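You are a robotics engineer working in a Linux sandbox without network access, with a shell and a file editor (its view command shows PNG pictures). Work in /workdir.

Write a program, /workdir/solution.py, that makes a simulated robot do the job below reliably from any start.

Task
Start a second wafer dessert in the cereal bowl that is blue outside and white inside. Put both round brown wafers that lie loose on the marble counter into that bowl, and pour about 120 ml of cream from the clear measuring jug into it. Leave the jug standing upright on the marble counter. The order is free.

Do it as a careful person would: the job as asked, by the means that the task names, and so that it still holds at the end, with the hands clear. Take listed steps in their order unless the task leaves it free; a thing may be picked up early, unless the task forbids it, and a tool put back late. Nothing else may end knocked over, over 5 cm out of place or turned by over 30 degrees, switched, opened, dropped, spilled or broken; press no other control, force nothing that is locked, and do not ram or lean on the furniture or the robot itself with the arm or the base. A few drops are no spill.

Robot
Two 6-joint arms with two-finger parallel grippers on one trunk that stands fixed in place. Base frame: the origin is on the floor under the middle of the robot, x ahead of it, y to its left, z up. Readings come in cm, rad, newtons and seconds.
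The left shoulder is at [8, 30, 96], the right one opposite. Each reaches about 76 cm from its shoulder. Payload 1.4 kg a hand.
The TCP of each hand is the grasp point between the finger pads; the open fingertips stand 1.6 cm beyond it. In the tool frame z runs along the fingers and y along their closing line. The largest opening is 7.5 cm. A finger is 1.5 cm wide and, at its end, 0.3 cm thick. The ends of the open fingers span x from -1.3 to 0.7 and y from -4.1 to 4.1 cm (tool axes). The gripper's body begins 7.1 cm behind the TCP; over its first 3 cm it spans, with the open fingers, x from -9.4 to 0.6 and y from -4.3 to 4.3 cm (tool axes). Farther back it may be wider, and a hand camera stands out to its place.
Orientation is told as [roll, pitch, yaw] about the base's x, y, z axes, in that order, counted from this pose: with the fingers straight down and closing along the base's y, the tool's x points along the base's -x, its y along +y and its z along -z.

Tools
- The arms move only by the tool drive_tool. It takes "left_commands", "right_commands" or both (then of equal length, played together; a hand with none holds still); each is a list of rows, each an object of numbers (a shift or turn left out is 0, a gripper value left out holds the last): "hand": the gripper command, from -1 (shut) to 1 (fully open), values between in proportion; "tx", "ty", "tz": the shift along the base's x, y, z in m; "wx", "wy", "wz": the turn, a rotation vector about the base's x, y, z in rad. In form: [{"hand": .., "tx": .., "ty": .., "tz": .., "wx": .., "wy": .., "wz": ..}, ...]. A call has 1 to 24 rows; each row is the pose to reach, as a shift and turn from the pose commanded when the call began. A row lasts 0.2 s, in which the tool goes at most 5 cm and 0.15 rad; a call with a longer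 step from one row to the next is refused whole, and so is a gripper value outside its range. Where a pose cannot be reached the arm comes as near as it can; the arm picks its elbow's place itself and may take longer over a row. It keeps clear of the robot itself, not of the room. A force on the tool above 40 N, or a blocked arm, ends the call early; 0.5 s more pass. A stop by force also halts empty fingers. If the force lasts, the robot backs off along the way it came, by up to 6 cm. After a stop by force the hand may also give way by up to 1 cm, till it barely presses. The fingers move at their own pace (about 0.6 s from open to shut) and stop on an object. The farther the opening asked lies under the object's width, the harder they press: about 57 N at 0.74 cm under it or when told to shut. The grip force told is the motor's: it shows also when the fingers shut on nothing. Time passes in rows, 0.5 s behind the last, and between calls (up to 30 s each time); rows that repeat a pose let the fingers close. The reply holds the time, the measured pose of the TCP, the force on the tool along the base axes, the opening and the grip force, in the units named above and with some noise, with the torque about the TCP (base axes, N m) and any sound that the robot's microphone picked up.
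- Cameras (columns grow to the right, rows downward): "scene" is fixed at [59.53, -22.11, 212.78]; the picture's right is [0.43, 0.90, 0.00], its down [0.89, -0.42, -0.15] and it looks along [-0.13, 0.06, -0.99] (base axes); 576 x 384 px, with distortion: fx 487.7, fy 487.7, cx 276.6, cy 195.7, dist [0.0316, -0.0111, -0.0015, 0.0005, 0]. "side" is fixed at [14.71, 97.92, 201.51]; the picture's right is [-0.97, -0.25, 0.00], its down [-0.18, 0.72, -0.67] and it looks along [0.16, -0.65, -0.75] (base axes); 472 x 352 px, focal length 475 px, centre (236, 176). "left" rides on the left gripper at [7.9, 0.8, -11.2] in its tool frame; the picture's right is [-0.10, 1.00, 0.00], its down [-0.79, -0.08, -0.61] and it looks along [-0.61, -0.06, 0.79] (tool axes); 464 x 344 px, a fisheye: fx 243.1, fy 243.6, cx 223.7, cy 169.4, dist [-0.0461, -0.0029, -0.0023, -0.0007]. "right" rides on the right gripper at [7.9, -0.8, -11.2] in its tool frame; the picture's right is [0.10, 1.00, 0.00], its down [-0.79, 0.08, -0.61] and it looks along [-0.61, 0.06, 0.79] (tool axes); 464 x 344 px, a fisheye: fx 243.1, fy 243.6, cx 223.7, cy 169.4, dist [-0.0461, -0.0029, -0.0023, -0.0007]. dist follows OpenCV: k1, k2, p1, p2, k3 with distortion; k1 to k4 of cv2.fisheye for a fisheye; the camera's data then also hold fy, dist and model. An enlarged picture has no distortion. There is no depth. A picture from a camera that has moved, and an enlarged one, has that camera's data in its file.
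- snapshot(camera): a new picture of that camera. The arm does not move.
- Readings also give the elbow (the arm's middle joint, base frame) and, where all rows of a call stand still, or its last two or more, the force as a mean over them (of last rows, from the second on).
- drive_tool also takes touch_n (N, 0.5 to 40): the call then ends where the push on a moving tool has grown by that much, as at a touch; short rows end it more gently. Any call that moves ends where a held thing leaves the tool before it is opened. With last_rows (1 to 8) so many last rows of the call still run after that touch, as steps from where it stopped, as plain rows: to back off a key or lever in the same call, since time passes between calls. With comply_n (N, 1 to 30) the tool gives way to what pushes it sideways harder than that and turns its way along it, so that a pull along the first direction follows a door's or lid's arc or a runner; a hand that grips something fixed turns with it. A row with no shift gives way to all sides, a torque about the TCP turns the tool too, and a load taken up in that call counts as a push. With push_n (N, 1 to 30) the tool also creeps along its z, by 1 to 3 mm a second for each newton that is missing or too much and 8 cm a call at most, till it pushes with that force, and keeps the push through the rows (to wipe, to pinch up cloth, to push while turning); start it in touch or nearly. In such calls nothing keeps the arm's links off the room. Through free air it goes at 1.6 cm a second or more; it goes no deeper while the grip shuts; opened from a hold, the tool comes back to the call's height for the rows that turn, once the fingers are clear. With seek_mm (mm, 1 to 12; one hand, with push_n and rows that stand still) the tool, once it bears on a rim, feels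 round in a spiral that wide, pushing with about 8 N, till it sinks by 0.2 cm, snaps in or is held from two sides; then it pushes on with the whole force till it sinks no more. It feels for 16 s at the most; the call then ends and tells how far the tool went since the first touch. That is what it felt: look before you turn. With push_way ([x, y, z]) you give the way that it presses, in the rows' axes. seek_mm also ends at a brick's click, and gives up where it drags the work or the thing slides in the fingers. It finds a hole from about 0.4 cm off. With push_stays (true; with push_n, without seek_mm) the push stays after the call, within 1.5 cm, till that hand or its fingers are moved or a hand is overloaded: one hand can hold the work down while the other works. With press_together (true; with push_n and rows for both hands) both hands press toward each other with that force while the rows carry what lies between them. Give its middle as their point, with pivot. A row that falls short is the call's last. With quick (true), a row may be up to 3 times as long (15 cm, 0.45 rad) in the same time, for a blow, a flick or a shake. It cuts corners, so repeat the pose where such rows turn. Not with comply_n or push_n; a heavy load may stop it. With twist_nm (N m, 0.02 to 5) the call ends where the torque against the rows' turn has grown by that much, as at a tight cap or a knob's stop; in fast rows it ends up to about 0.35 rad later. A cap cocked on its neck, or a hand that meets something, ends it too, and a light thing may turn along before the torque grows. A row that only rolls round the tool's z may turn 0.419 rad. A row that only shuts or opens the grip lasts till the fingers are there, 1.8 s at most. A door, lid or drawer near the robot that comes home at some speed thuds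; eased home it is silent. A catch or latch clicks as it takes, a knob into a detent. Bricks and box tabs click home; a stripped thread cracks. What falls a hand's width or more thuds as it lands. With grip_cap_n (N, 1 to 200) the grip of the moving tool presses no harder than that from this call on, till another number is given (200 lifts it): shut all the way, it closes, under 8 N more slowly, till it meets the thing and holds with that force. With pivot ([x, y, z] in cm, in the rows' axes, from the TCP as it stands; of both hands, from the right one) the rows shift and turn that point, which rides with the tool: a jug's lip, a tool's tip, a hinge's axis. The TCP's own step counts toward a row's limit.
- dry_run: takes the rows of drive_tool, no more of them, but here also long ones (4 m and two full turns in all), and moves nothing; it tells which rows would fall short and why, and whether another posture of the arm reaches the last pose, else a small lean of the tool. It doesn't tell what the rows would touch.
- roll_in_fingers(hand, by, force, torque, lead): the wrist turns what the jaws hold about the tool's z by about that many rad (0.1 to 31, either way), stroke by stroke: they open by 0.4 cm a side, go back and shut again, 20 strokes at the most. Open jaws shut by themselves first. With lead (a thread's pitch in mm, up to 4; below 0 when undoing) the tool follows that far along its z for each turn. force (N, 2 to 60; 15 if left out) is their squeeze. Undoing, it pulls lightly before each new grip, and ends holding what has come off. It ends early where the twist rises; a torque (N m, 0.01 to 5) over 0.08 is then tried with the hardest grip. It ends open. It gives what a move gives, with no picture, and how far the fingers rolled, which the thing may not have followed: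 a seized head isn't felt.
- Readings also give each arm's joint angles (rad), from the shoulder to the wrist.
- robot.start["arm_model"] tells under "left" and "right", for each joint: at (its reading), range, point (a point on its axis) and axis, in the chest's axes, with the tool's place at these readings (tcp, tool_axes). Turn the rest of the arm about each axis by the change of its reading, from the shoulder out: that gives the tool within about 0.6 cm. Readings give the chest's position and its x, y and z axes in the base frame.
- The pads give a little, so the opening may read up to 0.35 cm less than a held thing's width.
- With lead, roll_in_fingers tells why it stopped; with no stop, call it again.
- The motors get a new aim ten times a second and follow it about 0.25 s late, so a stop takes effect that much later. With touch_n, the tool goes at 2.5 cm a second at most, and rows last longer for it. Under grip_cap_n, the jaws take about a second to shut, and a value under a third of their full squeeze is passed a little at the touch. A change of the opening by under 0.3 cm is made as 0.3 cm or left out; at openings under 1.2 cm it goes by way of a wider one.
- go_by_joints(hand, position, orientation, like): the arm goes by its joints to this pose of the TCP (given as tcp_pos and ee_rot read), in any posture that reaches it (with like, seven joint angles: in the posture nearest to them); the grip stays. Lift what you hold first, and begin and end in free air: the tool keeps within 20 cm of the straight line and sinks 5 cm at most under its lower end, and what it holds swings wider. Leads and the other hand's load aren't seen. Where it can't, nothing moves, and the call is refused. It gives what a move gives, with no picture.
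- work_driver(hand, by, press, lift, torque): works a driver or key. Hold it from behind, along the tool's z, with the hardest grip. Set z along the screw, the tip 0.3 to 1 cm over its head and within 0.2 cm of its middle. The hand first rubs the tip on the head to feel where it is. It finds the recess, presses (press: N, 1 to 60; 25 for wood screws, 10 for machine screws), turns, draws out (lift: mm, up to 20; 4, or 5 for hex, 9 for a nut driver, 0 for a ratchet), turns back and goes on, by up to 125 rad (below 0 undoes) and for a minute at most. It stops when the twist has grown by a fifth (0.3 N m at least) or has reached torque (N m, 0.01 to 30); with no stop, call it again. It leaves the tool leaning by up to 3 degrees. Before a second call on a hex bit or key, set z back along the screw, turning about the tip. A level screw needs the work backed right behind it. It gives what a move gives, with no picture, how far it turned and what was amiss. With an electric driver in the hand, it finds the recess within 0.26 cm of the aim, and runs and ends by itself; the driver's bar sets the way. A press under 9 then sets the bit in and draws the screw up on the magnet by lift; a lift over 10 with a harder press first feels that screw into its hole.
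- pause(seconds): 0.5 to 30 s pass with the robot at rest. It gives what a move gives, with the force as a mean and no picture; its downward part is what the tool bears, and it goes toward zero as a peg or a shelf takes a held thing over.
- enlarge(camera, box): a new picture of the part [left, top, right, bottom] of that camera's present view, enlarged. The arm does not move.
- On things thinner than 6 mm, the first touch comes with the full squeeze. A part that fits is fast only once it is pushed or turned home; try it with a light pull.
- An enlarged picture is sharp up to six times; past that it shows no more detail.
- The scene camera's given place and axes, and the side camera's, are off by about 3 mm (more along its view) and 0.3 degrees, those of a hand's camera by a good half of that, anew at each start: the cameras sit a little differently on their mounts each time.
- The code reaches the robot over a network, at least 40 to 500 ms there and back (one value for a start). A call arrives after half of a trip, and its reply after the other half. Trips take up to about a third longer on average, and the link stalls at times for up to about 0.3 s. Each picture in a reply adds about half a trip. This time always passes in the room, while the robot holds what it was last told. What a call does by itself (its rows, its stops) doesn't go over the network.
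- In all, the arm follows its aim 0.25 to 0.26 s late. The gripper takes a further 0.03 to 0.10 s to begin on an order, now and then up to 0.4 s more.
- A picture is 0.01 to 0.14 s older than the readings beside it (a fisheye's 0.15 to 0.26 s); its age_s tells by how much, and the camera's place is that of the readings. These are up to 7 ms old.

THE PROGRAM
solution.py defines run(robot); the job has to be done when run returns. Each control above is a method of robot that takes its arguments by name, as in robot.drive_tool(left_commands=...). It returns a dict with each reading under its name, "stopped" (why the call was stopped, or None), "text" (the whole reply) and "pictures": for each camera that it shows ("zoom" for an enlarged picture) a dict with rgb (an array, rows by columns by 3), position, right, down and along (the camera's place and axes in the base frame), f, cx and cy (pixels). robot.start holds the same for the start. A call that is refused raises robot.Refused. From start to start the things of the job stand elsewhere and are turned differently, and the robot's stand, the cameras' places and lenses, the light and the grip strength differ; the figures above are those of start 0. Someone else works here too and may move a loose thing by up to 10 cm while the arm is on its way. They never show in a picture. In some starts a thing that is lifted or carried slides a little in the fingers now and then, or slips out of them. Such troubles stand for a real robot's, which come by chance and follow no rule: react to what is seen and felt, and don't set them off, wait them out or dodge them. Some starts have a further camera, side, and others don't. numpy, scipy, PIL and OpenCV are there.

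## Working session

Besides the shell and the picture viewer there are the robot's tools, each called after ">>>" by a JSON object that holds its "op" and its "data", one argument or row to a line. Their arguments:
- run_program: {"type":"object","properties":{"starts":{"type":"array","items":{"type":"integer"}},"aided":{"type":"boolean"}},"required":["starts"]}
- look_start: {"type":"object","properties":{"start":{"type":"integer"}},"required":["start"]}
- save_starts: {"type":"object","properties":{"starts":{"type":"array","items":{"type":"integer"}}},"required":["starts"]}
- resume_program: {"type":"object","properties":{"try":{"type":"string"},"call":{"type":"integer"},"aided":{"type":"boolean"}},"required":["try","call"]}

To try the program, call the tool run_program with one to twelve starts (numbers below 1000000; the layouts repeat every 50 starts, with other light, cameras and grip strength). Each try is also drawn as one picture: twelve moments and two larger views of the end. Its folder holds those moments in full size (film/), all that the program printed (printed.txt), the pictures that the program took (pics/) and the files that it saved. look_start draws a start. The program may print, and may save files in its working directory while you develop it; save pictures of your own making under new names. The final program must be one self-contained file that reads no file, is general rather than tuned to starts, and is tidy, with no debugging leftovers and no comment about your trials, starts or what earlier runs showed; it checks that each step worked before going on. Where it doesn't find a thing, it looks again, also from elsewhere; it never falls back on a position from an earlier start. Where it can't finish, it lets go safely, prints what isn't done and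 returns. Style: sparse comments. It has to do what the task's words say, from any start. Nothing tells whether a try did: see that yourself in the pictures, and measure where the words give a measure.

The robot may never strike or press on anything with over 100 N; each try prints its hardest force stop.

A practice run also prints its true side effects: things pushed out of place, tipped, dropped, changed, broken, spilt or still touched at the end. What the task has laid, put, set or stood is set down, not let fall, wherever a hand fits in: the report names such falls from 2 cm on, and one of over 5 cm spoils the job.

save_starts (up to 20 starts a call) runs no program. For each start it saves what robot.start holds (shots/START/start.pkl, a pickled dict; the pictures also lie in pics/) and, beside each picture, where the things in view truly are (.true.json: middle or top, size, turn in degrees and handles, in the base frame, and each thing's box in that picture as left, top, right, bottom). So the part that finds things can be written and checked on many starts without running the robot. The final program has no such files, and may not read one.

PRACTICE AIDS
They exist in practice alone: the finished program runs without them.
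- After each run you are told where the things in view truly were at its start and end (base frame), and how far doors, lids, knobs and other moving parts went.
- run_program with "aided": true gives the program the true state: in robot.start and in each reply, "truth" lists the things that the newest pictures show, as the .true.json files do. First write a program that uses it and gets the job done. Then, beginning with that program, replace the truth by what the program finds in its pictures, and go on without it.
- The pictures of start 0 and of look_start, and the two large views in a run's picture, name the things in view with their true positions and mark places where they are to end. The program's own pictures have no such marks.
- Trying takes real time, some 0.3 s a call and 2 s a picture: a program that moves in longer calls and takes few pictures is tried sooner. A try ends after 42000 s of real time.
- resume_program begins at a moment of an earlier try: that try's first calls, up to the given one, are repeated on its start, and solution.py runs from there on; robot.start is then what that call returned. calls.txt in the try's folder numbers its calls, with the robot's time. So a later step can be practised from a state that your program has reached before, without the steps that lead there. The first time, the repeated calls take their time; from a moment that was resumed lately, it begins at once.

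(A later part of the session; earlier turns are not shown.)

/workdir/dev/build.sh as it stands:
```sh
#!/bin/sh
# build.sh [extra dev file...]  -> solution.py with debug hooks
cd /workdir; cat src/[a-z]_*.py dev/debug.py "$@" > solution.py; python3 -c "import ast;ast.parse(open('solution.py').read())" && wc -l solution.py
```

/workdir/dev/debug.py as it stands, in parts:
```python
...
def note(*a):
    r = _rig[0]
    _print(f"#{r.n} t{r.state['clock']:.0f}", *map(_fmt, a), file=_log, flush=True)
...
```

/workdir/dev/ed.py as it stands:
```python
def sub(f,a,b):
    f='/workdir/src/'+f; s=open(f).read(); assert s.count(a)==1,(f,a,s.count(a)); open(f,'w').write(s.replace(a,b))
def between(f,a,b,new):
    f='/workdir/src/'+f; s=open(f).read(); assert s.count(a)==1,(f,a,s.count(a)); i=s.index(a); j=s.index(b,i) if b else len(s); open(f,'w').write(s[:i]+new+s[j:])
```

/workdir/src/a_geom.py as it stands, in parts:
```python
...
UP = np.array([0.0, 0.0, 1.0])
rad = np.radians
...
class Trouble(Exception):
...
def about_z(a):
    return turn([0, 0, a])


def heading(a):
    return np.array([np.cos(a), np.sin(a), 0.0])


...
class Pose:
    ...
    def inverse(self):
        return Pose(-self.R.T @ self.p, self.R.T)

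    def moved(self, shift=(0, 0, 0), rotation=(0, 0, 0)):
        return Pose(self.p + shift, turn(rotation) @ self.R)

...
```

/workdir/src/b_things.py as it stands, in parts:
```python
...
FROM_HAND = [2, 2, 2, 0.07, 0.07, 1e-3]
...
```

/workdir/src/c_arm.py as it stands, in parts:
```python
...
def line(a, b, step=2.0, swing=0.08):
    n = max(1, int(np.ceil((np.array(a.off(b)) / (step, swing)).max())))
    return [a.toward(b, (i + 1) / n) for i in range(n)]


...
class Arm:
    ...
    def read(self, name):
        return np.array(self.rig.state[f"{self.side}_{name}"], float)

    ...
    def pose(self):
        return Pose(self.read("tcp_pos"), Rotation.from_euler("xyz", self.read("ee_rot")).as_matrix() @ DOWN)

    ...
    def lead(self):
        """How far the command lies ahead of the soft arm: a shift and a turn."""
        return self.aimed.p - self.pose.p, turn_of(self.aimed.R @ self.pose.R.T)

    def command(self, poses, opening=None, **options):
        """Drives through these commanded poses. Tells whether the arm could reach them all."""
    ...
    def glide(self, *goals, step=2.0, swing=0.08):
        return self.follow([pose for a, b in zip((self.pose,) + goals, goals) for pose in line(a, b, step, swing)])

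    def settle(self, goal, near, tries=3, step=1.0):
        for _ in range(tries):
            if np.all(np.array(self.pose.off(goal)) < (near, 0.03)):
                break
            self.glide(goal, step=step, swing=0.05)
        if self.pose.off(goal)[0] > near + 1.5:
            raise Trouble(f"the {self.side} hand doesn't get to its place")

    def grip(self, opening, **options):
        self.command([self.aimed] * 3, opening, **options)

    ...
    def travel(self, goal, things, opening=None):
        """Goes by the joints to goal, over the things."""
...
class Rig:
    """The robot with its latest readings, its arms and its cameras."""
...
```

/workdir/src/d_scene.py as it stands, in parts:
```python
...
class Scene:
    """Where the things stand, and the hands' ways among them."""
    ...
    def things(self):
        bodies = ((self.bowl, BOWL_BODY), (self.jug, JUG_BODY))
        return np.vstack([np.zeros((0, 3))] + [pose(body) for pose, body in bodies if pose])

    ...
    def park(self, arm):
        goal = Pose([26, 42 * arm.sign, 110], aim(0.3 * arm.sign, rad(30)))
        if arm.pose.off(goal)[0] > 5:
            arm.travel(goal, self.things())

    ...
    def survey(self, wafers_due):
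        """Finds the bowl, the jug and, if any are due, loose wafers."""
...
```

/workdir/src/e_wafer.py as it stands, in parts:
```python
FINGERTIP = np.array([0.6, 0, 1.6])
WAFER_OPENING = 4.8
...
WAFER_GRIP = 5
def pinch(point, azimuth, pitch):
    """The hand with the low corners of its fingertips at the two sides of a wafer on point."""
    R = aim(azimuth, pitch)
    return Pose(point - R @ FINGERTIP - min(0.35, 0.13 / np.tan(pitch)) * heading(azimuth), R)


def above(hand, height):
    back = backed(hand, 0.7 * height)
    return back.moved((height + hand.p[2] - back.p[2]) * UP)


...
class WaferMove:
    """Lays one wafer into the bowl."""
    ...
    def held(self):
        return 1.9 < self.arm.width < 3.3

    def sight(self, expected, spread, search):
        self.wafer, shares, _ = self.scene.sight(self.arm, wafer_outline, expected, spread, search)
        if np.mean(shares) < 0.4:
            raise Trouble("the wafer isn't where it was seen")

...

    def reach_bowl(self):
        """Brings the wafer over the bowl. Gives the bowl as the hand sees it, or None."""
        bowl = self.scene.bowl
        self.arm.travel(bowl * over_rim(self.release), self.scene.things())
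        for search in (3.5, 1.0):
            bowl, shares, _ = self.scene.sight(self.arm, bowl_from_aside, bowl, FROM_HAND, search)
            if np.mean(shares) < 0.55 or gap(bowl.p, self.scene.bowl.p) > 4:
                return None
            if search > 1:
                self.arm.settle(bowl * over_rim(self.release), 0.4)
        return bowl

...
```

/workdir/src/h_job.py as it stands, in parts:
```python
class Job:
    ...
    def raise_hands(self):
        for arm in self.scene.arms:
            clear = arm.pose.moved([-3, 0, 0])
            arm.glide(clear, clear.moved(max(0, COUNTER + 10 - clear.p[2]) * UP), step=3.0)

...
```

View /workdir/dev/m1.png

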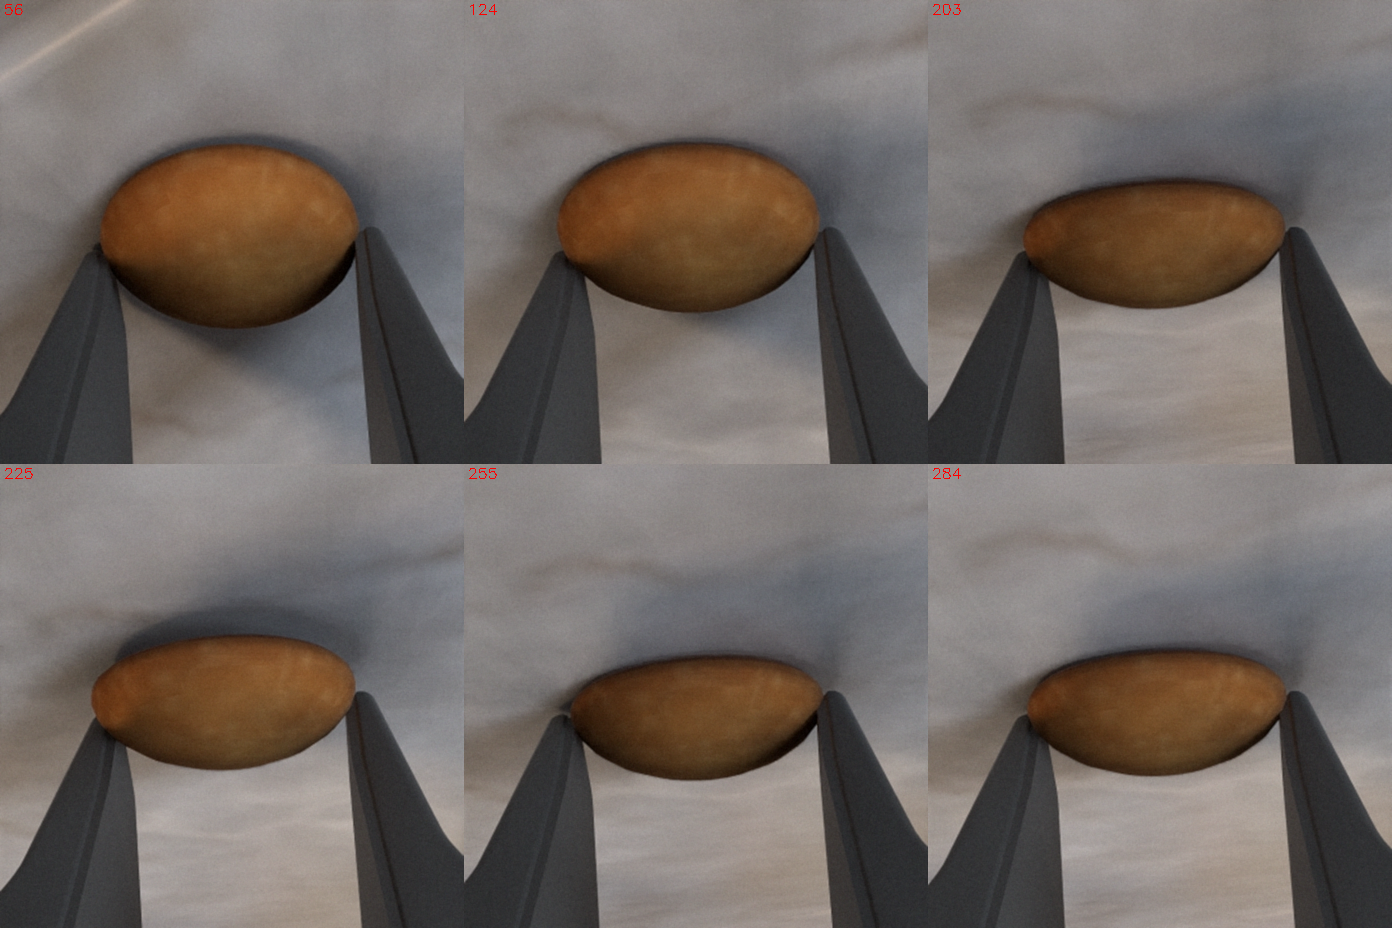

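```bash
cd /workdir && cp -r src dev/src_021 && cat dev/ed.py
python3 - <<'E'
import sys; sys.path.insert(0,'/workdir/dev')
from ed import *
sub('e_wafer.py','''    return Pose(point - R @ FINGERTIP - min(0.35, 0.13 / np.tan(pitch)) * heading(azimuth), R)''','''    return Pose(point - R @ FINGERTIP - 0.12 * heading(azimuth), R)''')
between('e_wafer.py','    def sight(self, expected, spread, search):','    def reach_bowl(self):','''    def sight(self, spread, search):
        self.wafer, shares, view = self.scene.sight(self.arm, wafer_outline, self.wafer, spread, search)
        if np.mean(shares) < 0.4:
            raise Trouble("the wafer isn't where it was seen")
        return view

    def touch_down(self):
        """Sets the fingertips on the counter again and again, till they stand at the wafer's middle."""
        arm = self.arm
        arm.settle((self.wafer * self.hand).moved(0.8 * UP - 0.25 * heading(self.azimuth)), 0.2)
        hover = arm.aimed
        for tolerance in (0.12, 0.14, 0.17, 0.2, 0.3):
            stops = [arm.aimed] + [hover.moved(height * UP) for height in (1.0, -2.6, -1.9)]
            arm.command([pose for a, b in zip(stops, stops[1:]) for pose in line(a, b, 0.6)])
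            eye = self.sight([2, 2, 2, 0.02, 0.02, 1e-3], 0.8).eye
            tip, up, ray = (arm.pose * self.hand.inverse()).p, self.wafer.R[:, 2], self.wafer.p - eye
            miss = eye + ray * ((tip - eye) @ up) / (ray @ up) - tip
            ahead, aside, _ = miss @ about_z(self.azimuth)
            note("miss", ahead, aside, (self.wafer.p - tip) @ up, tip[2], arm.lead[0])
            if abs(ahead) < tolerance and abs(aside) < 0.55:
                return
            hover = hover.moved(miss)
        raise Trouble("the fingertips don't get to the wafer's middle")

    def pick(self):
        arm, hand = self.arm, self.hand
        arm.travel(self.wafer * above(hand, 6), self.scene.things(), WAFER_OPENING)
        for height, near, search in ((6, 0.8, 3.0), (2, 0.25, 1.0)):
            arm.settle(self.wafer * above(hand, height), near)
            self.sight(FROM_HAND, search)
        self.touch_down()
        arm.grip(0, grip_cap_n=WAFER_GRIP)
        note("shut", arm.width, arm.read("finger_force"))
        if self.held():
            arm.glide(arm.pose.moved(2.5 * UP), (self.wafer * above(hand, 3)).moved(2 * UP), step=0.8)
        if not self.held():
            raise Trouble("the wafer isn't held")

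''')
E
cat > dev/x6.py <<'E'
def run(robot):
    rig = Rig(robot); scene = Scene(rig)
    Job.raise_hands(type("J", (), {"scene": scene}))
    scene.survey(True)
    rng = np.random.default_rng(0)
    for place in scene.wafers:
        m = WaferMove(scene, place)
        arm = m.arm
        for want in (20, 30, 45, 25, 38, 15, 50):
            options = [(a, rad(p)) for a in rad(np.arange(-90, 91, 10)) for p in np.r_[10:46:5, 48, 51]]
            paths = [[above(pinch(m.wafer.p, *o), h) for h in (0, 3, 6)] for o in options]
            merits = scene.merits(arm, paths, WAFER_OPENING) - [20 * abs(p - rad(want)) for _, p in options]
            m.azimuth, m.pitch = options[merits.argmax()]
            m.hand = pinch(np.zeros(3), m.azimuth, m.pitch)
            note("X try", arm.side, np.degrees([m.azimuth, m.pitch]))
            try:
                m.pick(); w = [arm.width]; a = arm.aimed
                arm.command([a.moved([2, 0, 1]), a.moved([-2, 0, 0]), a.moved([0, 2, 2]), a.moved([0, -2, 0]), a] * 2); w.append(arm.width)
                note("X RESULT held", w)
                arm.settle(m.wafer * m.hand, 0.3, tries=2, step=0.7)
            except Trouble as t:
                note("X RESULT LOST", str(t)[:120])
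            arm.grip(WAFER_OPENING)
            arm.glide(above(arm.pose, 4))
        scene.park(arm)
E
sh dev/build.sh dev/x6.py
```

```text
def sub(f,a,b):
    f='/workdir/src/'+f; s=open(f).read(); assert s.count(a)==1,(f,a,s.count(a)); open(f,'w').write(s.replace(a,b))
def between(f,a,b,new):
    f='/workdir/src/'+f; s=open(f).read(); assert s.count(a)==1,(f,a,s.count(a)); i=s.index(a); j=s.index(b,i) if b else len(s); open(f,'w').write(s[:i]+new+s[j:])
1466 solution.py
```

>>> {"op": "run_program", "data": {
  "starts": [4,16],
  "aided": true
}}

```text
start 4: the program ran to its end; ended at 395 s after 248 calls; force stops 0; side effects: none; picture: runs/022_start4/film.png
truly, at the start (base frame, cm): vanilla wafer middle [57.2, 23.7, 90.4], turned 112.0 degrees; cereal bowl middle [66.7, 10.6, 93.4], turned 171.0 degrees; vanilla wafer middle [54.4, 3.5, 90.4], turned -171.0 degrees; measuring jug middle [56.4, -17.6, 97.2], turned 159.0 degrees; counter front top [61.0, 5.0, 90.0], turned -90.0 degrees; right dish cupboard door middle [52.4, -21.9, 51.1], turned to 0.0 degrees (shut 0.0, open 108.0); left dish cupboard door middle [52.4, 17.9, 51.1], turned to 0.0 degrees (shut 0.0, open 108.0)
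truly, at the end (base frame, cm): vanilla wafer middle [57.6, 24.4, 90.4], turned 103.0 degrees; cereal bowl middle [66.7, 10.6, 93.4], turned 171.0 degrees; vanilla wafer middle [49.0, -1.2, 90.4], turned 48.0 degrees; measuring jug middle [56.4, -17.6, 97.2], turned 159.0 degrees; counter front top [61.0, 5.0, 90.0], turned -90.0 degrees
truly, parts that move: right dish cupboard door turns from 0 (shut) to 108 (open) degrees: 0 at the start, 0 to 0 on the way, 0 at the end; left dish cupboard door turns from 0 (shut) to 108 (open) degrees: 0 at the start, 0 to 0 on the way, 0 at the end; top utensil unit drawer slides from 0 (shut) to 475 (open) mm: 0 at the start, 0 to 0 on the way, 0 at the end

start 16: the program ran to its end; ended at 444 s after 265 calls; force stops 0; side effects: none; picture: runs/022_start16/film.png
truly, at the start (base frame, cm): vanilla wafer middle [63.1, 21.9, 90.4], turned -151.0 degrees; cereal bowl middle [68.1, -0.3, 93.4], turned -104.0 degrees; vanilla wafer middle [52.1, -6.5, 90.4], turned 48.0 degrees; measuring jug middle [58.7, -26.8, 97.2], turned 47.0 degrees; counter front top [61.0, -5.0, 90.0], turned -90.0 degrees; top utensil unit drawer middle [72.3, 53.0, 78.0], slid to 0.0 (shut 0.0, open 47.5); kitchen scale tare button middle [69.8, 59.9, 91.9], slid to -0.0 (shut 0.0, open 0.2); right dish cupboard door middle [52.4, -31.9, 51.1], turned to 0.0 degrees (shut 0.0, open 108.0)
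truly, at the end (base frame, cm): vanilla wafer middle [67.2, 21.4, 90.4], turned -93.0 degrees; cereal bowl middle [68.1, -0.3, 93.4], turned -104.0 degrees; vanilla wafer middle [51.6, -4.8, 90.4], turned 36.0 degrees; measuring jug middle [58.7, -26.8, 97.2], turned 47.0 degrees; counter front top [61.0, -5.0, 90.0], turned -90.0 degrees
truly, parts that move: top utensil unit drawer slides from 0 (shut) to 475 (open) mm: 0 at the start, 0 to 0 on the way, 0 at the end; kitchen scale tare button slides from 0 (shut) to 2 (open) mm: -0 at the start, -0 to -0 on the way, -0 at the end; right dish cupboard door turns from 0 (shut) to 108 (open) degrees: 0 at the start, 0 to 0 on the way, 0 at the end; left dish cupboard door turns from 0 (shut) to 108 (open) degrees: 0 at the start, 0 to 0 on the way, 0 at the end; second utensil unit drawer slides from 0 (shut) to 475 (open) mm: 0 at the start, 0 to 0 on the way, 0 at the end
```

```bash
cd /workdir; for s in 4 16; do grep "X \|miss\|shut\|TEXT" runs/022_start$s/log.txt | cut -c1-170; done
```

```text
#7 t8 X try left [-10.  20.]
#18 t26 miss 0.03 -0.04 -0.12 89.86 [-0.   -0.14 -1.31]
#19 t29 shut 2.57 7.8
#21 t32 TEXT 10  left hand out of reach, approached as far as the arm can: row 1 (row 1: the arm can't take that pose from this posture; short by 0.9 cm and 0.0 rad)
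#21 t32 X RESULT held [2.57 2.57]
#24 t38 X try left [-50.  30.]
#34 t50 miss 0.23 0.12 0.05 89.81 [-0.03 -0.14 -1.27]
#36 t53 miss -0.05 -0.10 0.04 89.81 [-0.14 -0.14 -1.27]
#37 t56 shut 2.72 5.1
#39 t61 X RESULT held [2.72 2.72]
#43 t67 X try left [-60.  45.]
#54 t79 miss 0.55 0.11 0.06 89.72 [-0.11 -0.2  -1.48]
#56 t83 miss 0.12 0.07 0.09 89.72 [-0.08 -0.14 -1.46]
#57 t86 shut 2.74 8.3
#59 t91 X RESULT held [2.74 2.74]
#63 t97 X try left [-30.  25.]
#71 t107 miss 0.09 0.01 -0.07 89.81 [-0.12 -0.23 -1.96]
#72 t110 shut 2.75 3.1
#74 t115 X RESULT held [2.74 2.74]
#77 t120 X try left [-60.  40.]
#88 t132 miss 0.46 -0.07 0.10 89.74 [-0.09 -0.38 -1.32]
#90 t136 miss -0.31 0.04 0.11 89.76 [-0.23 -0.09 -1.32]
#92 t140 miss 0.01 0.15 0.12 89.74 [-0.11  0.   -1.32]
#93 t143 shut 2.75 5.2
#95 t148 X RESULT held [2.74 2.74]
#99 t154 X try left [-10.  20.]
#108 t164 miss -0.07 0.00 -0.18 89.87 [ 0.   -0.17 -1.6 ]
#109 t168 shut 2.60 7.6
#111 t171 TEXT 10  left hand out of reach, approached as far as the arm can: row 1 (row 1: the arm can't take that pose from this posture; short by 0.6 cm and 0.0 rad)
#111 t171 X RESULT held [2.60 2.60]
#115 t177 X try left [-60.  45.]
#124 t188 miss 0.32 -0.02 0.05 89.74 [-0.39 -0.6  -1.69]
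#126 t192 miss 0.03 0.23 0.11 89.71 [-0.34 -0.3  -1.65]
#127 t195 shut 2.74 7.6
#129 t200 X RESULT held [2.74 2.69]
#134 t210 X try left [-40.  30.]
#143 t226 miss 0.29 0.13 0.06 89.92 [-0.21 -0.26 -1.16]
#145 t230 miss -0.09 0.06 0.07 89.95 [-0.27 -0.19 -1.19]
#146 t234 shut 2.65 5.7
#148 t238 X RESULT held [2.65 2.65]
#152 t244 X try left [-40.  30.]
#163 t256 miss 0.44 -0.01 0.03 89.93 [-0.15 -0.33 -1.26]
#165 t259 miss -0.13 -0.09 0.05 89.92 [-0.32 -0.3  -1.24]
#166 t262 shut 2.64 8.5
#168 t267 X RESULT held [2.64 2.64]
#172 t273 X try left [-70.  45.]
#182 t284 miss 0.50 -0.03 0.08 89.83 [-0.4  -0.25 -1.43]
#184 t288 miss 0.03 -0.02 0.11 89.84 [-0.43 -0.19 -1.42]
#185 t291 shut 2.66 9.2
#187 t296 X RESULT held [2.65 2.65]
#191 t303 X try left [-30.  25.]
#201 t315 miss 0.30 0.01 -0.01 90.00 [-0.16 -0.24 -0.71]
#203 t319 miss -0.01 0.02 -0.06 90.04 [-0.11 -0.24 -0.75]
#204 t322 shut 2.67 6.7
#206 t325 TEXT 10  left hand out of reach, approached as far as the arm can: row 1 (row 1: the arm can't take that pose from this posture; short by 0.8 cm and 0.0 rad)
#206 t325 X RESULT held [2.67 2.67]
#209 t331 X try left [-70.  40.]
#219 t343 miss 0.47 0.19 0.09 89.84 [-0.33 -0.37  0.55]
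#221 t346 miss 0.13 -0.12 0.11 89.84 [-0.41 -0.44  0.57]
#222 t350 shut 2.72 4.0
#224 t354 X RESULT held [2.72 2.71]
#228 t360 X try left [-30.  25.]
#236 t370 miss 0.20 0.04 -0.04 89.94 [-0.4  -0.37 -0.15]
#238 t374 miss 0.14 0.05 -0.02 89.92 [-0.36 -0.4  -0.12]
#239 t377 shut 2.66 5.7
#241 t382 TEXT 10 stopped left hand out of reach, approached as far as the arm can: row 1 (row 1: the arm can't take that pose from this posture; short by 0.8 cm and 0.0 
#241 t382 X RESULT LOST the left hand was stopped (stopped in row 2 (left hand): the held thing left the tool; the commanded pose is now the mea
#243 t385 TEXT 3  left hand out of reach, approached as far as the arm can: row 2 (row 2: the arm can't take that pose from this posture; short by 1.5 cm and 0.0 rad)
#243 t385 X try left [-70.  45.]
#245 t387 X RESULT LOST the wafer isn't where it was seen
#7 t8 X try right [10. 25.]
#15 t26 miss -0.09 -0.01 -0.19 89.95 [-0.   -0.08 -1.84]
#16 t30 shut 2.57 5.1
#18 t36 X RESULT held [2.57 2.48]
#21 t41 X try right [-10.  30.]
#30 t52 miss 0.21 -0.19 -0.06 89.86 [ 0.02 -0.15 -1.77]
#32 t56 miss 0.03 0.03 -0.06 89.84 [ 0.01 -0.14 -1.76]
#33 t59 shut 2.71 5.5
#35 t64 X RESULT held [2.71 2.71]
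#39 t71 X try right [-30.  45.]
#50 t84 miss 0.81 0.05 0.16 89.68 [ 0.03 -0.19 -1.36]
#52 t88 miss 0.06 0.02 0.19 89.67 [-0.04 -0.16 -1.34]
#53 t92 shut 0.00 12.7
#53 t92 X RESULT LOST the wafer isn't held
#55 t96 X try right [10. 25.]
#65 t108 miss -0.39 -0.01 -0.28 89.97 [ 0.1   0.01 -1.36]
#67 t112 miss -0.15 0.07 -0.29 89.96 [-0.03  0.08 -1.36]
#69 t116 miss -0.13 0.07 -0.30 89.98 [-0.15  0.08 -1.37]
#70 t119 shut 2.57 4.5
#72 t124 X RESULT held [2.57 2.57]
#76 t131 X try right [-20.  40.]
#87 t144 miss 0.56 0.00 0.09 89.73 [-0.02 -0.21 -1.29]
#89 t148 miss -0.17 0.01 0.07 89.75 [-0.1  -0.19 -1.31]
#91 t152 miss 0.01 0.10 0.07 89.72 [-0.11 -0.08 -1.28]
#92 t155 shut 2.57 8.7
#94 t160 X RESULT held [2.54 2.54]
#98 t167 X try right [10. 25.]
#110 t181 miss -0.21 0.19 -0.24 89.89 [-0.21  0.09 -2.05]
#112 t185 miss -0.01 0.26 -0.22 89.88 [-0.21  0.21 -2.03]
#113 t188 shut 2.57 5.7
#115 t193 X RESULT held [2.57 2.57]
#119 t199 X try right [-30.  45.]
#130 t213 miss 0.61 -0.08 0.11 89.71 [-0.08 -0.26 -1.  ]
#132 t217 miss 0.09 0.10 0.17 89.69 [-0.18 -0.12 -0.98]
#133 t220 shut 2.44 7.4
#135 t226 X RESULT held [2.44 2.44]
#140 t238 X try left [-20.  35.]
#148 t252 miss 0.19 0.14 -0.12 89.66 [ 0.03  0.11 -1.75]
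#150 t256 miss 0.06 -0.01 -0.08 89.62 [-0.02  0.13 -1.71]
#151 t259 shut 2.48 3.2
#152 t262 TEXT 8 stopped stopped in row 4 (left hand): the held thing left the tool; the commanded pose is now the measured one
#152 t262 X RESULT LOST the left hand was stopped (stopped in row 4 (left hand): the held thing left the tool; the commanded pose is now the mea
#154 t265 X try left [-10.  30.]
#165 t277 miss 0.42 0.28 -0.15 89.56 [ 0.13 -0.08 -1.6 ]
#166 t279 TEXT 13  left hand out of reach, approached as far as the arm can: row 5 (row 5: the arm can't take that pose from this posture; short by 0.7 cm and 0.0 rad)
#167 t279 miss -2.57 0.27 -1.74 90.84 [ 0.13 -0.08 -1.6 ]
#169 t283 miss 2.35 -0.05 -0.34 89.57 [ 0.3  -0.05 -1.73]
#171 t288 miss 0.02 -0.35 -0.16 89.60 [-0.06 -0.09 -1.65]
#172 t292 shut 2.61 6.6
#173 t294 TEXT 8  left hand out of reach, approached as far as the arm can: row 7 (row 7: the arm can't take that pose from this posture; short by 0.7 cm and 0.0 rad)
#174 t295 TEXT 10  left hand out of reach, approached as far as the arm can: row 1 (row 1: the arm can't take that pose from this posture; short by 2.2 cm and 0.0 rad)
#174 t295 X RESULT held [2.61 2.61]
#177 t300 X try left [-40.  45.]
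#185 t310 miss -0.43 -0.05 -0.10 89.60 [-0.2  -0.36 -2.93]
#187 t314 miss -0.03 0.21 -0.09 89.55 [-0.15 -0.22 -2.89]
#188 t317 shut 2.57 3.2
#190 t322 X RESULT held [2.57 2.57]
#194 t328 X try left [-10.  35.]
#205 t341 miss 0.01 0.15 -0.17 89.47 [ 0.02 -0.16 -3.25]
#206 t345 shut 2.67 6.5
#208 t349 TEXT 10  left hand out of reach, approached as far as the arm can: row 1 (row 1: the arm can't take that pose from this posture; short by 0.9 cm and 0.0 rad)
#208 t349 X RESULT held [2.67 2.67]
#212 t355 X try left [-20.  40.]
#220 t364 miss -0.42 0.13 -0.10 89.49 [-0.41 -0.43 -2.14]
#222 t368 miss -0.03 0.16 -0.11 89.47 [-0.37 -0.29 -2.15]
#223 t372 shut 2.67 7.0
#225 t377 X RESULT held [2.67 2.67]
#229 t383 X try left [-20.  40.]
#237 t392 miss -0.50 0.12 -0.09 89.51 [-0.35 -0.38 -2.08]
#239 t396 miss -0.07 0.26 -0.14 89.48 [-0.28 -0.21 -2.09]
#240 t400 shut 2.67 4.5
#242 t405 X RESULT held [2.67 2.67]
#246 t411 X try left [-30.  45.]
#255 t421 miss -0.50 -0.06 -0.05 89.49 [-0.62 -0.53 -2.26]
#257 t425 miss -0.03 0.07 -0.06 89.46 [-0.58 -0.52 -2.24]
#258 t428 shut 2.57 8.7
#260 t434 X RESULT held [2.57 2.54]
```

```bash
cd /workdir && for r in 018 019 020; do echo == $r; cut -c1-250 runs/${r}_start7/log.txt | grep -v TRUE | head -40; done
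```

```text
== 018
#0 t184 start [ 50.25 -17.67  99.6 ] [[-0.21 -0.13 -1.  ] [0.02 0.04 0.01]] dq [0.005, 0.017, -0.011, 0.022, 0.01, 0.019] q [ 0.67  0.85  1.02  0.12  0.86 -0.25] F [-5.4  4.1 -0.4] [ 0.04 -0.23  0.06]
#1 t185 up [ 50.17 -17.53  99.76] [[-0.13 -0.27 -0.56] [0.01 0.03 0.01]] dq [0.006, 0.015, -0.017, 0.017, 0.012, 0.018] q [ 0.67  0.85  1.    0.15  0.86 -0.25] F [-9.8  7.3 -2.7] [-0.12 -0.2  -0.03]
#2 t186 up [ 50.17 -17.6   99.86] [[-0.13 -0.2  -0.06] [0.   0.02 0.01]] dq [0.005, 0.006, -0.015, 0.015, 0.009, 0.017] q [ 0.67  0.85  0.99  0.16  0.86 -0.25] F [0.  2.  0.3] [-0.02 -0.1  -0.08]
#3 t187 up [ 50.14 -17.58  99.91] [[-0.1  -0.22  0.49] [-0.    0.01  0.01]] dq [0.005, 0.002, -0.024, 0.02, 0.008, 0.015] q [ 0.67  0.85  0.99  0.16  0.86 -0.25] F [-3.9  3.1 -3.6] [-0.09 -0.2  -0.01]
#4 t188 up [ 50.1  -17.48 100.04] [[-0.06 -0.32  0.96] [-0.01 -0.    0.  ]] dq [0.005, -0.003, -0.023, 0.009, 0.007, 0.012] q [ 0.67  0.85  0.98  0.18  0.86 -0.24] F [-5.1  3.4 -3.1] [-0.11 -0.14 -0.08]
#5 t188 up [ 50.03 -17.45 100.18] [[ 0.01 -0.35  1.42] [-0.02 -0.02  0.  ]] dq [0.004, -0.01, -0.015, -0.009, 0.003, 0.008] q [ 0.67  0.85  0.97  0.19  0.86 -0.24] F [-1.1  0.9 -3.4] [-0.11 -0.12 -0.01]
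#6 t189 up [ 50.03 -17.44 100.26] [[ 0.01 -0.36  1.94] [-0.03 -0.03 -0.  ]] dq [0.004, -0.019, -0.009, -0.021, 0.001, 0.005] q [ 0.67  0.85  0.97  0.2   0.86 -0.24] F [-2.2  2.8 -2.9] [-0.09 -0.02  0.  ]
#7 t190 up [ 50.03 -17.45 100.31] [[ 0.01 -0.35  2.49] [-0.04 -0.05 -0.  ]] dq [0.004, -0.029, -0.003, -0.033, -0.0, 0.002] q [ 0.67  0.85  0.97  0.2   0.86 -0.24] F [ 2.8 -1.1 -3.4] [-0.09  0.06 -0.04]
#8 t191 up [ 50.03 -17.44 100.32] [[ 0.01 -0.36  3.08] [-0.05 -0.06 -0.01]] dq [0.004, -0.036, -0.006, -0.036, -0.002, -0.002] q [ 0.67  0.85  0.97  0.19  0.87 -0.24] F [ 4.6 -1.4 -2.4] [-0.07  0.03 -0.04]
#9 t192 up [ 49.97 -17.42 100.36] [[ 0.07 -0.38  3.64] [-0.05 -0.07 -0.01]] dq [0.003, -0.037, -0.017, -0.032, -0.005, -0.004] q [ 0.67  0.84  0.99  0.18  0.87 -0.24] F [12.6 -9.6 -1.6] [ 0.02  0.24 -0.07]
#10 t193 up [ 49.95 -17.39 100.41] [[ 0.09 -0.41  4.19] [-0.06 -0.08 -0.01]] dq [0.003, -0.041, -0.024, -0.033, -0.008, -0.006] q [ 0.67  0.84  0.98  0.18  0.87 -0.24] F [13.4 -9.5 -2.3] [-0.06  0.17 -0.03]
#11 t194 up [ 49.92 -17.36 100.47] [[ 0.12 -0.44  4.73] [-0.07 -0.1  -0.02]] dq [0.003, -0.045, -0.029, -0.037, -0.01, -0.014] q [ 0.67  0.84  0.98  0.18  0.87 -0.24] F [ 0.4  0.3 -5.7] [-0.12  0.09 -0.03]
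#12 t195 up [ 49.74 -17.21 100.59] [[ 0.3  -0.59  5.21] [-0.09 -0.12 -0.02]] dq [0.003, -0.049, -0.022, -0.068, -0.01, -0.015] q [ 0.67  0.84  0.97  0.22  0.86 -0.24] F [-1.5  2.  -6.7] [-0.14  0.1   0.08]
#13 t195 up [ 49.71 -17.22 100.7 ] [[ 0.33 -0.58  5.7 ] [-0.1  -0.14 -0.02]] dq [0.003, -0.059, -0.011, -0.086, -0.009, -0.019] q [ 0.67  0.84  0.97  0.22  0.86 -0.24] F [ 1.  -0.2 -4.9] [-0.11  0.18  0.02]
#14 t196 up [ 49.58 -17.19 100.93] [[ 0.46 -0.61  6.07] [-0.1  -0.16 -0.02]] dq [0.003, -0.062, -0.01, -0.1, -0.006, -0.026] q [ 0.67  0.83  0.98  0.21  0.86 -0.24] F [11.8 -7.9 -2.9] [0.   0.36 0.  ]
#15 t197 up [ 49.42 -17.06 101.3 ] [[ 0.62 -0.74  6.3 ] [-0.11 -0.17 -0.02]] dq [0.004, -0.053, -0.029, -0.098, -0.006, -0.035] q [ 0.67  0.81  1.    0.2   0.86 -0.24] F [ 5.5 -4.1 -3.9] [-0.04  0.38  0.02]
#16 t199 TEXT 1 stopped stops so far: 1 | stopped in row 1 (left hand): the arm was blocked; the commanded pose is now the measured one
#16 t199 BLOCK [ 49.2  -16.82 100.51] [[0. 0. 0.] [0. 0. 0.]] dq [0.0, 0.0, 0.0, 0.0, 0.0, 0.0] q [ 0.67  0.82  1.01  0.22  0.86 -0.23] F [-0.6  0.4 -0.3] [0.07 0.02 0.1 ]
#16 t199 clock: 198.6
left_tcp_pos: [49.2, -16.82, 100.51]
left_ee_rot: [-0.241, -1.206, -1.18]
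left_ft_force: [-0.6, 0.4, -0.3]
left_ft_torque: [0.07, 0.02, 0.1]
left_width: 0.96
left_finger_force: 54.3
left_joint angles: [0.667, 0.817, 0.0, 1.007, 0.222, 0.859, -0.234]
left_elbow: [22.71, 16.9, 114.1]
right_tcp_pos: [25.83, -42.22, 110.68]
right_ee_rot: [-0.002, -0.534, -0.293]
right_ft_force: [0.0, 0.4, 0.1]
right_ft_torque: [0.0, 0.03, 0.0]
right_width: 4.49
right_finger_force: 0.1
right_joint angles: [-0.616, -0.332, 0.0, 1.613, 1.349, 1.41, -0.281]
right_elbow: [0.63, -26.22, 120.99]
left joints allow a turn about the tool's z of: [1.745, -2.269]
chest position: [0.0, -0.02, 96.0]
chest axes: [[1.0, 0.0, 0.0], [0.0, 1.0, 0.0], [0.0, 0.0, 1.0]]
stops so far: 1
stopped in row 1 (left hand): the arm was blocked; the commanded pose is now the measured one
== 019
#0 t184 start [ 50.25 -17.67  99.6 ] [[-0.21 -0.13 -1.  ] [0.02 0.04 0.01]] dq [0.005, 0.017, -0.011, 0.022, 0.01, 0.019] q [ 0.67  0.85  1.02  0.12  0.86 -0.25] F [-5.4  4.1 -0.4] [ 0.04 -0.23  0.06]
#1 t185 fast ok 4 rows 1.6s [ 50.51 -17.79 105.5 ] [[ 0.43 -0.91  4.1 ] [-0.08 -0.13 -0.02]] dq [0.007, -0.01, -0.048, -0.075, -0.006, -0.032] q [ 0.67  0.86  0.79  0.31  0.86 -0.24] F [-14.1  10.7  -9.1] [-0.14  0.23  0.04]
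#2 t186 TEXT 2  left hand out of reach, approached as far as the arm can: row 2 (row 2: the arm is stretched; short by 0.5 cm and 0.0 rad)
#2 t186 more ok 2 rows 1.1s [ 50.9  -18.   109.63] [[ 0.43 -0.91  4.1 ] [-0.08 -0.13 -0.02]] dq [0.008, -0.027, 0.0, -0.119, -0.002, -0.024] q [ 0.67  1.02  0.33  0.58  0.85 -0.24] F [-5.6  6.3 -3.6] [-0.13  0.16  0.05]
#3 t188 still ok 5 rows 1.7s [ 50.74 -17.95 109.03] [[ 0.59 -0.96  4.7 ] [-0.09 -0.15 -0.02]] dq [0.007, -0.032, 0.0, -0.136, 0.0, -0.024] q [ 0.67  1.03  0.33  0.6   0.85 -0.24] F [-4.3  4.  -5.3] [-0.07  0.27  0.03]
#4 t190 TEXT 7  left hand out of reach, approached as far as the arm can: row 3 (row 3: the arm is stretched; short by 0.5 cm and 0.0 rad)
#4 t190 slow ok 7 rows 1.3s [ 50.72 -17.9  106.55] [[ 0.59 -0.96  4.7 ] [-0.09 -0.15 -0.02]] dq [0.007, -0.038, 0.0, -0.125, 0.0, -0.027] q [ 0.67  1.1   0.25  0.68  0.85 -0.24] F [ 1.7 -1.3 -5.1] [0.06 0.49 0.05]
#8 t194 down [ 50.24 -17.86  99.81] [[ 1.65 -1.03  1.54] [-0.04 -0.09 -0.01]] dq [-0.002, 0.055, -0.107, -0.023, -0.003, -0.037] q [ 0.67  0.85  1.03  0.1   0.86 -0.25] F [-9.2  6.5 -3.1] [ 0.02  0.35 -0.01]
#9 t198 mid ok 12 rows 3.1s [ 51.96 -19.11 109.52] [[ 0.83 -0.68  2.83] [-0.06 -0.13 -0.01]] dq [0.002, 0.041, -0.108, -0.038, -0.006, -0.051] q [ 0.67  0.92  0.63  0.26  0.84 -0.28] F [-12.3   8.2 -10.8] [-0.12  0.33  0.08]
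#10 t199 TEXT 4 stopped left hand out of reach, approached as far as the arm can: row 2 (row 2: the arm is stretched; short by 0.3 cm and 0.0 rad) | stops so far: 1 | stopped in row 3 (left hand): the arm was blocked; the commanded pose is now the me
#10 t199 more BLOCK 1.6s  (stopped in row 3 (left hand): the [ 51.49 -18.86 106.93] [[0. 0. 0.] [0. 0. 0.]] dq [0.0, 0.0, 0.0, 0.0, 0.0, 0.0] q [ 0.67  1.05  0.38  0.51  0.85 -0.24] F [-2.5  2.2 -3.2] [-0.17  0.21 -0.03]
#14 t204 down [ 50.36 -17.64  99.84] [[-0.17  0.27  0.68] [0.   0.03 0.01]] dq [-0.002, -0.014, -0.006, 0.025, 0.003, 0.026] q [ 0.67  0.84  1.03  0.09  0.86 -0.26] F [ 7.7 -6.  -0.9] [0.21 0.22 0.06]
#15 t208 TEXT 16  left hand out of reach, approached as far as the arm can: row 15 (row 15: the arm is stretched; short by 0.9 cm and 0.0 rad) | stops so far: 1
#15 t208 norot ok 16 rows 4.1s [ 50.35 -17.38 108.45] [[-0.17  0.27  0.68] [0.   0.03 0.01]] dq [-0.002, -0.014, 0.0, 0.013, 0.004, 0.029] q [ 0.66  1.03  0.31  0.66  0.87 -0.24] F [ 3.7 -3.6 -3.8] [-0.02  0.48  0.03]
#19 t214 down [ 50.42 -17.87  99.86] [[-0.04  0.18  0.56] [0.01 0.05 0.  ]] dq [-0.005, 0.014, -0.065, 0.079, -0.01, 0.024] q [ 0.67  0.85  1.04  0.07  0.86 -0.25] F [-4.1  3.5 -5. ] [-0.08  0.13  0.05]
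#20 t215 press ok 1 rows 1.0s [ 50.58 -17.97  99.78] [[-0.2   0.28 -0.16] [0.02 0.06 0.01]] dq [-0.004, 0.014, -0.049, 0.081, -0.006, 0.026] q [ 0.67  0.85  1.05  0.04  0.86 -0.25] F [ 7.7 -6.9  0. ] [0.26 0.25 0.2 ]
#21 t216 press ok 1 rows 0.9s [ 50.62 -18.04  99.67] [[-0.24  0.35 -0.85] [0.03 0.07 0.01]] dq [-0.004, 0.019, -0.042, 0.084, -0.005, 0.027] q [ 0.67  0.84  1.07  0.01  0.86 -0.25] F [ 7.  -6.6 -0.5] [0.34 0.24 0.23]
#22 t217 press ok 1 rows 0.9s [ 50.68 -18.17  99.58] [[-0.3   0.48 -1.56] [0.05 0.09 0.01]] dq [-0.005, 0.024, -0.037, 0.094, -0.003, 0.027] q [ 0.67  0.85  1.09 -0.03  0.86 -0.25] F [ 8.1 -6.5  0.7] [0.3  0.24 0.2 ]
#23 t218 press ok 1 rows 0.9s [ 50.76 -18.3   99.46] [[-0.38  0.61 -2.24] [0.06 0.11 0.01]] dq [-0.005, 0.028, -0.033, 0.108, 0.003, 0.028] q [ 0.67  0.85  1.11 -0.07  0.85 -0.25] F [ 9.  -6.8  1.5] [0.34 0.29 0.25]
#24 t218 press ok 1 rows 0.8s [ 50.81 -18.42  99.35] [[-0.43  0.73 -2.93] [0.07 0.12 0.02]] dq [-0.006, 0.035, -0.036, 0.126, 0.003, 0.028] q [ 0.67  0.85  1.13 -0.12  0.85 -0.26] F [ 9.5 -8.1  0.9] [0.17 0.29 0.07]
#25 t219 press ok 1 rows 0.9s [ 50.75 -18.36  99.28] [[-0.37  0.67 -3.66] [0.08 0.14 0.02]] dq [-0.005, 0.05, -0.044, 0.134, 0.005, 0.03] q [ 0.67  0.84  1.16 -0.15  0.85 -0.26] F [ 7.6 -5.1  2.9] [0.39 0.33 0.2 ]
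#26 t220 press ok 1 rows 0.9s [ 50.79 -18.42  99.15] [[-0.41  0.73 -4.33] [0.09 0.15 0.02]] dq [-0.005, 0.055, -0.034, 0.129, 0.008, 0.031] q [ 0.67  0.84  1.17 -0.17  0.85 -0.26] F [ 3.3 -1.7  3.1] [0.39 0.25 0.23]
#27 t221 press ok 1 rows 0.9s [ 50.73 -18.59  99.08] [[-0.35  0.9  -5.06] [0.1  0.16 0.02]] dq [-0.007, 0.064, -0.038, 0.147, 0.01, 0.031] q [ 0.67  0.84  1.19 -0.21  0.85 -0.26] F [ 6.9 -4.8  3.6] [0.47 0.3  0.2 ]
#28 t222 press ok 1 rows 0.9s [ 50.87 -18.53  98.94] [[-0.49  0.84 -5.72] [0.11 0.17 0.02]] dq [-0.005, 0.073, -0.037, 0.149, 0.009, 0.032] q [ 0.67  0.84  1.2  -0.24  0.84 -0.26] F [ 2.3 -2.2  3.7] [0.41 0.22 0.24]
#29 t223 press ok 1 rows 0.9s [ 50.88 -18.57  98.91] [[-0.5   0.88 -6.49] [0.12 0.18 0.02]] dq [-0.005, 0.083, -0.034, 0.148, 0.01, 0.031] q [ 0.67  0.84  1.21 -0.26  0.84 -0.26] F [ 6.5 -4.6  8.4] [1.82 0.59 0.03]
#30 t224 press ok 1 rows 0.8s [ 50.97 -18.57  98.89] [[-0.59  0.88 -7.27] [0.12 0.18 0.02]] dq [-0.005, 0.092, -0.02, 0.127, 0.008, 0.029] q [ 0.67  0.84  1.21 -0.27  0.85 -0.26] F [ 5.6 -3.5  9.2] [2.18 0.65 0.21]
#31 t224 press ok 1 rows 0.9s [ 51.02 -18.6   98.87] [[-0.64  0.91 -8.05] [0.13 0.18 0.01]] dq [-0.005, 0.103, -0.015, 0.119, 0.004, 0.021] q [ 0.67  0.84  1.22 -0.28  0.85 -0.25] F [ 2.9 -2.  13.7] [2.85 0.88 0.36]
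== 020
#0 t184 start [ 50.25 -17.67  99.6 ] [[-0.21 -0.13 -1.  ] [0.02 0.04 0.01]] dq [0.005, 0.017, -0.011, 0.022, 0.01, 0.019] q [ 0.67  0.85  1.02  0.12  0.86 -0.25] F [-5.4  4.1 -0.4] [ 0.04 -0.23  0.06]
#1 t185 press ok 1 rows 1.0s [ 50.28 -17.69  99.55] [[-0.24 -0.11 -1.65] [0.02 0.04 0.01]] dq [0.005, 0.018, 0.013, -0.003, 0.01, 0.019] q [ 0.67  0.85  1.02  0.12  0.86 -0.25] F [0.4 0.1 3.2] [ 0.34 -0.14  0.13]
#2 t186 press ok 1 rows 0.9s [ 50.39 -17.9   99.41] [[-0.35  0.1  -2.21] [0.03 0.05 0.01]] dq [0.003, 0.02, 0.017, 0.011, 0.011, 0.018] q [ 0.67  0.86  1.03  0.08  0.86 -0.25] F [ 4.  -2.6  5.5] [ 0.55 -0.12  0.26]
#3 t187 press ok 1 rows 0.9s [ 50.52 -17.98  99.28] [[-0.48  0.18 -2.78] [0.04 0.06 0.01]] dq [0.004, 0.024, 0.021, 0.019, 0.013, 0.017] q [ 0.67  0.86  1.04  0.05  0.86 -0.25] F [ 3.8 -2.9  5.8] [ 0.6  -0.08  0.19]
#4 t188 press ok 1 rows 0.9s [ 50.56 -18.06  99.22] [[-0.52  0.26 -3.42] [0.05 0.07 0.01]] dq [0.004, 0.031, 0.024, 0.025, 0.016, 0.011] q [ 0.67  0.86  1.06  0.02  0.85 -0.24] F [ 4.2 -2.5  6.4] [0.63 0.07 0.13]
#5 t188 press ok 1 rows 0.8s [ 50.66 -18.1   99.15] [[-0.62  0.3  -4.05] [0.06 0.07 0.01]] dq [0.005, 0.036, 0.029, 0.028, 0.016, 0.002] q [ 0.67  0.86  1.07 -0.01  0.85 -0.23] F [ 5.2 -3.6  8.2] [0.67 0.15 0.31]
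#6 t189 press ok 1 rows 0.9s [ 50.61 -18.32  99.05] [[-0.57  0.52 -4.65] [0.08 0.08 0.01]] dq [0.003, 0.042, 0.027, 0.044, 0.02, -0.002] q [ 0.67  0.86  1.09 -0.04  0.85 -0.23] F [ 1.6 -0.5  8.1] [0.56 0.12 0.29]
#7 t190 press ok 1 rows 1.1s [ 50.72 -18.33  99.02] [[-0.68  0.53 -5.32] [0.09 0.09 0.02]] dq [0.006, 0.048, 0.035, 0.044, 0.027, -0.002] q [ 0.67  0.86  1.1  -0.07  0.84 -0.23] F [ 5.5 -3.2  8.1] [0.64 0.17 0.28]
#8 t191 press ok 1 rows 0.9s [ 50.65 -18.47  98.92] [[-0.61  0.67 -5.92] [0.09 0.1  0.02]] dq [0.004, 0.055, 0.039, 0.041, 0.029, -0.003] q [ 0.67  0.86  1.11 -0.09  0.84 -0.23] F [0.3 2.  8.8] [0.61 0.16 0.26]
#9 t192 press ok 1 rows 0.9s [ 50.63 -18.63  98.82] [[-0.59  0.83 -6.52] [0.1  0.11 0.03]] dq [0.002, 0.062, 0.038, 0.052, 0.032, -0.005] q [ 0.67  0.86  1.13 -0.12  0.84 -0.22] F [-0.5  0.7  9.3] [0.7  0.13 0.3 ]
#10 t193 press ok 1 rows 0.9s [ 50.62 -18.74  98.76] [[-0.58  0.94 -7.16] [0.12 0.12 0.03]] dq [0.002, 0.07, 0.038, 0.06, 0.037, -0.008] q [ 0.67  0.86  1.14 -0.15  0.83 -0.22] F [ 1.7 -0.3  9.1] [0.63 0.12 0.38]
#11 t194 press ok 1 rows 0.9s [ 50.62 -18.78  98.63] [[-0.58  0.98 -7.73] [0.12 0.13 0.03]] dq [0.002, 0.079, 0.034, 0.069, 0.041, -0.008] q [ 0.67  0.86  1.15 -0.18  0.83 -0.22] F [-3.8  4.6  9.2] [0.61 0.16 0.26]
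#12 t195 press ok 1 rows 0.8s [ 50.87 -18.98  98.55] [[-0.83  1.18 -8.35] [0.14 0.14 0.04]] dq [0.003, 0.078, 0.043, 0.083, 0.043, -0.007] q [ 0.67  0.87  1.15 -0.21  0.83 -0.22] F [-0.3  1.3 10.6] [0.59 0.09 0.33]
#13 t196 press ok 1 rows 0.9s [ 50.85 -19.01  98.46] [[-0.81  1.21 -8.96] [0.14 0.14 0.04]] dq [0.003, 0.087, 0.051, 0.065, 0.045, -0.006] q [ 0.67  0.88  1.15 -0.21  0.83 -0.22] F [-2.9  2.1 13.1] [1.63 0.24 0.25]
#14 t196 press ok 1 rows 0.9s [ 50.84 -19.05  98.41] [[-0.8   1.25 -9.61] [0.14 0.14 0.04]] dq [0.002, 0.098, 0.057, 0.052, 0.045, -0.008] q [ 0.67  0.88  1.15 -0.22  0.83 -0.22] F [-1.   2.3 15. ] [2.21 0.47 0.13]
#15 t197 press ok 1 rows 0.9s [ 51.17 -18.99  98.46] [[ -1.13   1.19 -10.36] [0.14 0.14 0.02]] dq [0.003, 0.11, 0.061, 0.043, 0.026, -0.019] q [ 0.67  0.88  1.16 -0.23  0.84 -0.21] F [ 1.3 -1.4 18.5] [3.17 0.84 0.12]
#16 t198 press ok 1 rows 0.9s [ 51.3  -19.02  98.41] [[ -1.26   1.22 -11.01] [0.14 0.14 0.01]] dq [0.002, 0.12, 0.068, 0.028, 0.016, -0.022] q [ 0.67  0.88  1.16 -0.23  0.85 -0.21] F [-0.8  1.8 19.8] [3.49 0.94 0.17]
#17 t199 press ok 1 rows 0.9s [ 51.42 -18.96  98.37] [[ -1.38   1.16 -11.67] [0.14 0.14 0.01]] dq [0.004, 0.131, 0.073, 0.013, 0.017, -0.025] q [ 0.67  0.88  1.16 -0.24  0.85 -0.2 ] F [-3.   3.  21.1] [3.93 1.02 0.33]
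#18 t200 press ok 1 rows 0.9s [ 51.47 -18.99  98.4 ] [[ -1.43   1.19 -12.4 ] [ 0.15  0.14 -0.  ]] dq [0.004, 0.144, 0.071, 0.013, 0.013, -0.039] q [ 0.67  0.88  1.16 -0.25  0.86 -0.19] F [-3.1  3.3 22.6] [4.18 1.19 0.46]
#19 t201 press ok 1 rows 0.8s [ 51.65 -18.92  98.4 ] [[ -1.61   1.12 -13.1 ] [ 0.16  0.13 -0.01]] dq [0.006, 0.156, 0.075, 0.003, 0.01, -0.049] q [ 0.67  0.88  1.16 -0.26  0.86 -0.18] F [-5.1  5.1 25.7] [4.61 1.39 0.65]
#20 t202 press ok 1 rows 0.9s [ 51.61 -19.03  98.42] [[ -1.57   1.23 -13.82] [ 0.16  0.13 -0.01]] dq [0.005, 0.169, 0.075, -0.002, 0.008, -0.061] q [ 0.67  0.89  1.16 -0.27  0.86 -0.17] F [-7.2  7.  26.8] [4.86 1.45 0.73]
#21 t204 TEXT 3 stopped stops so far: 1 | stopped in row 3 (left hand): the arm was blocked; the commanded pose is now the measured one
```

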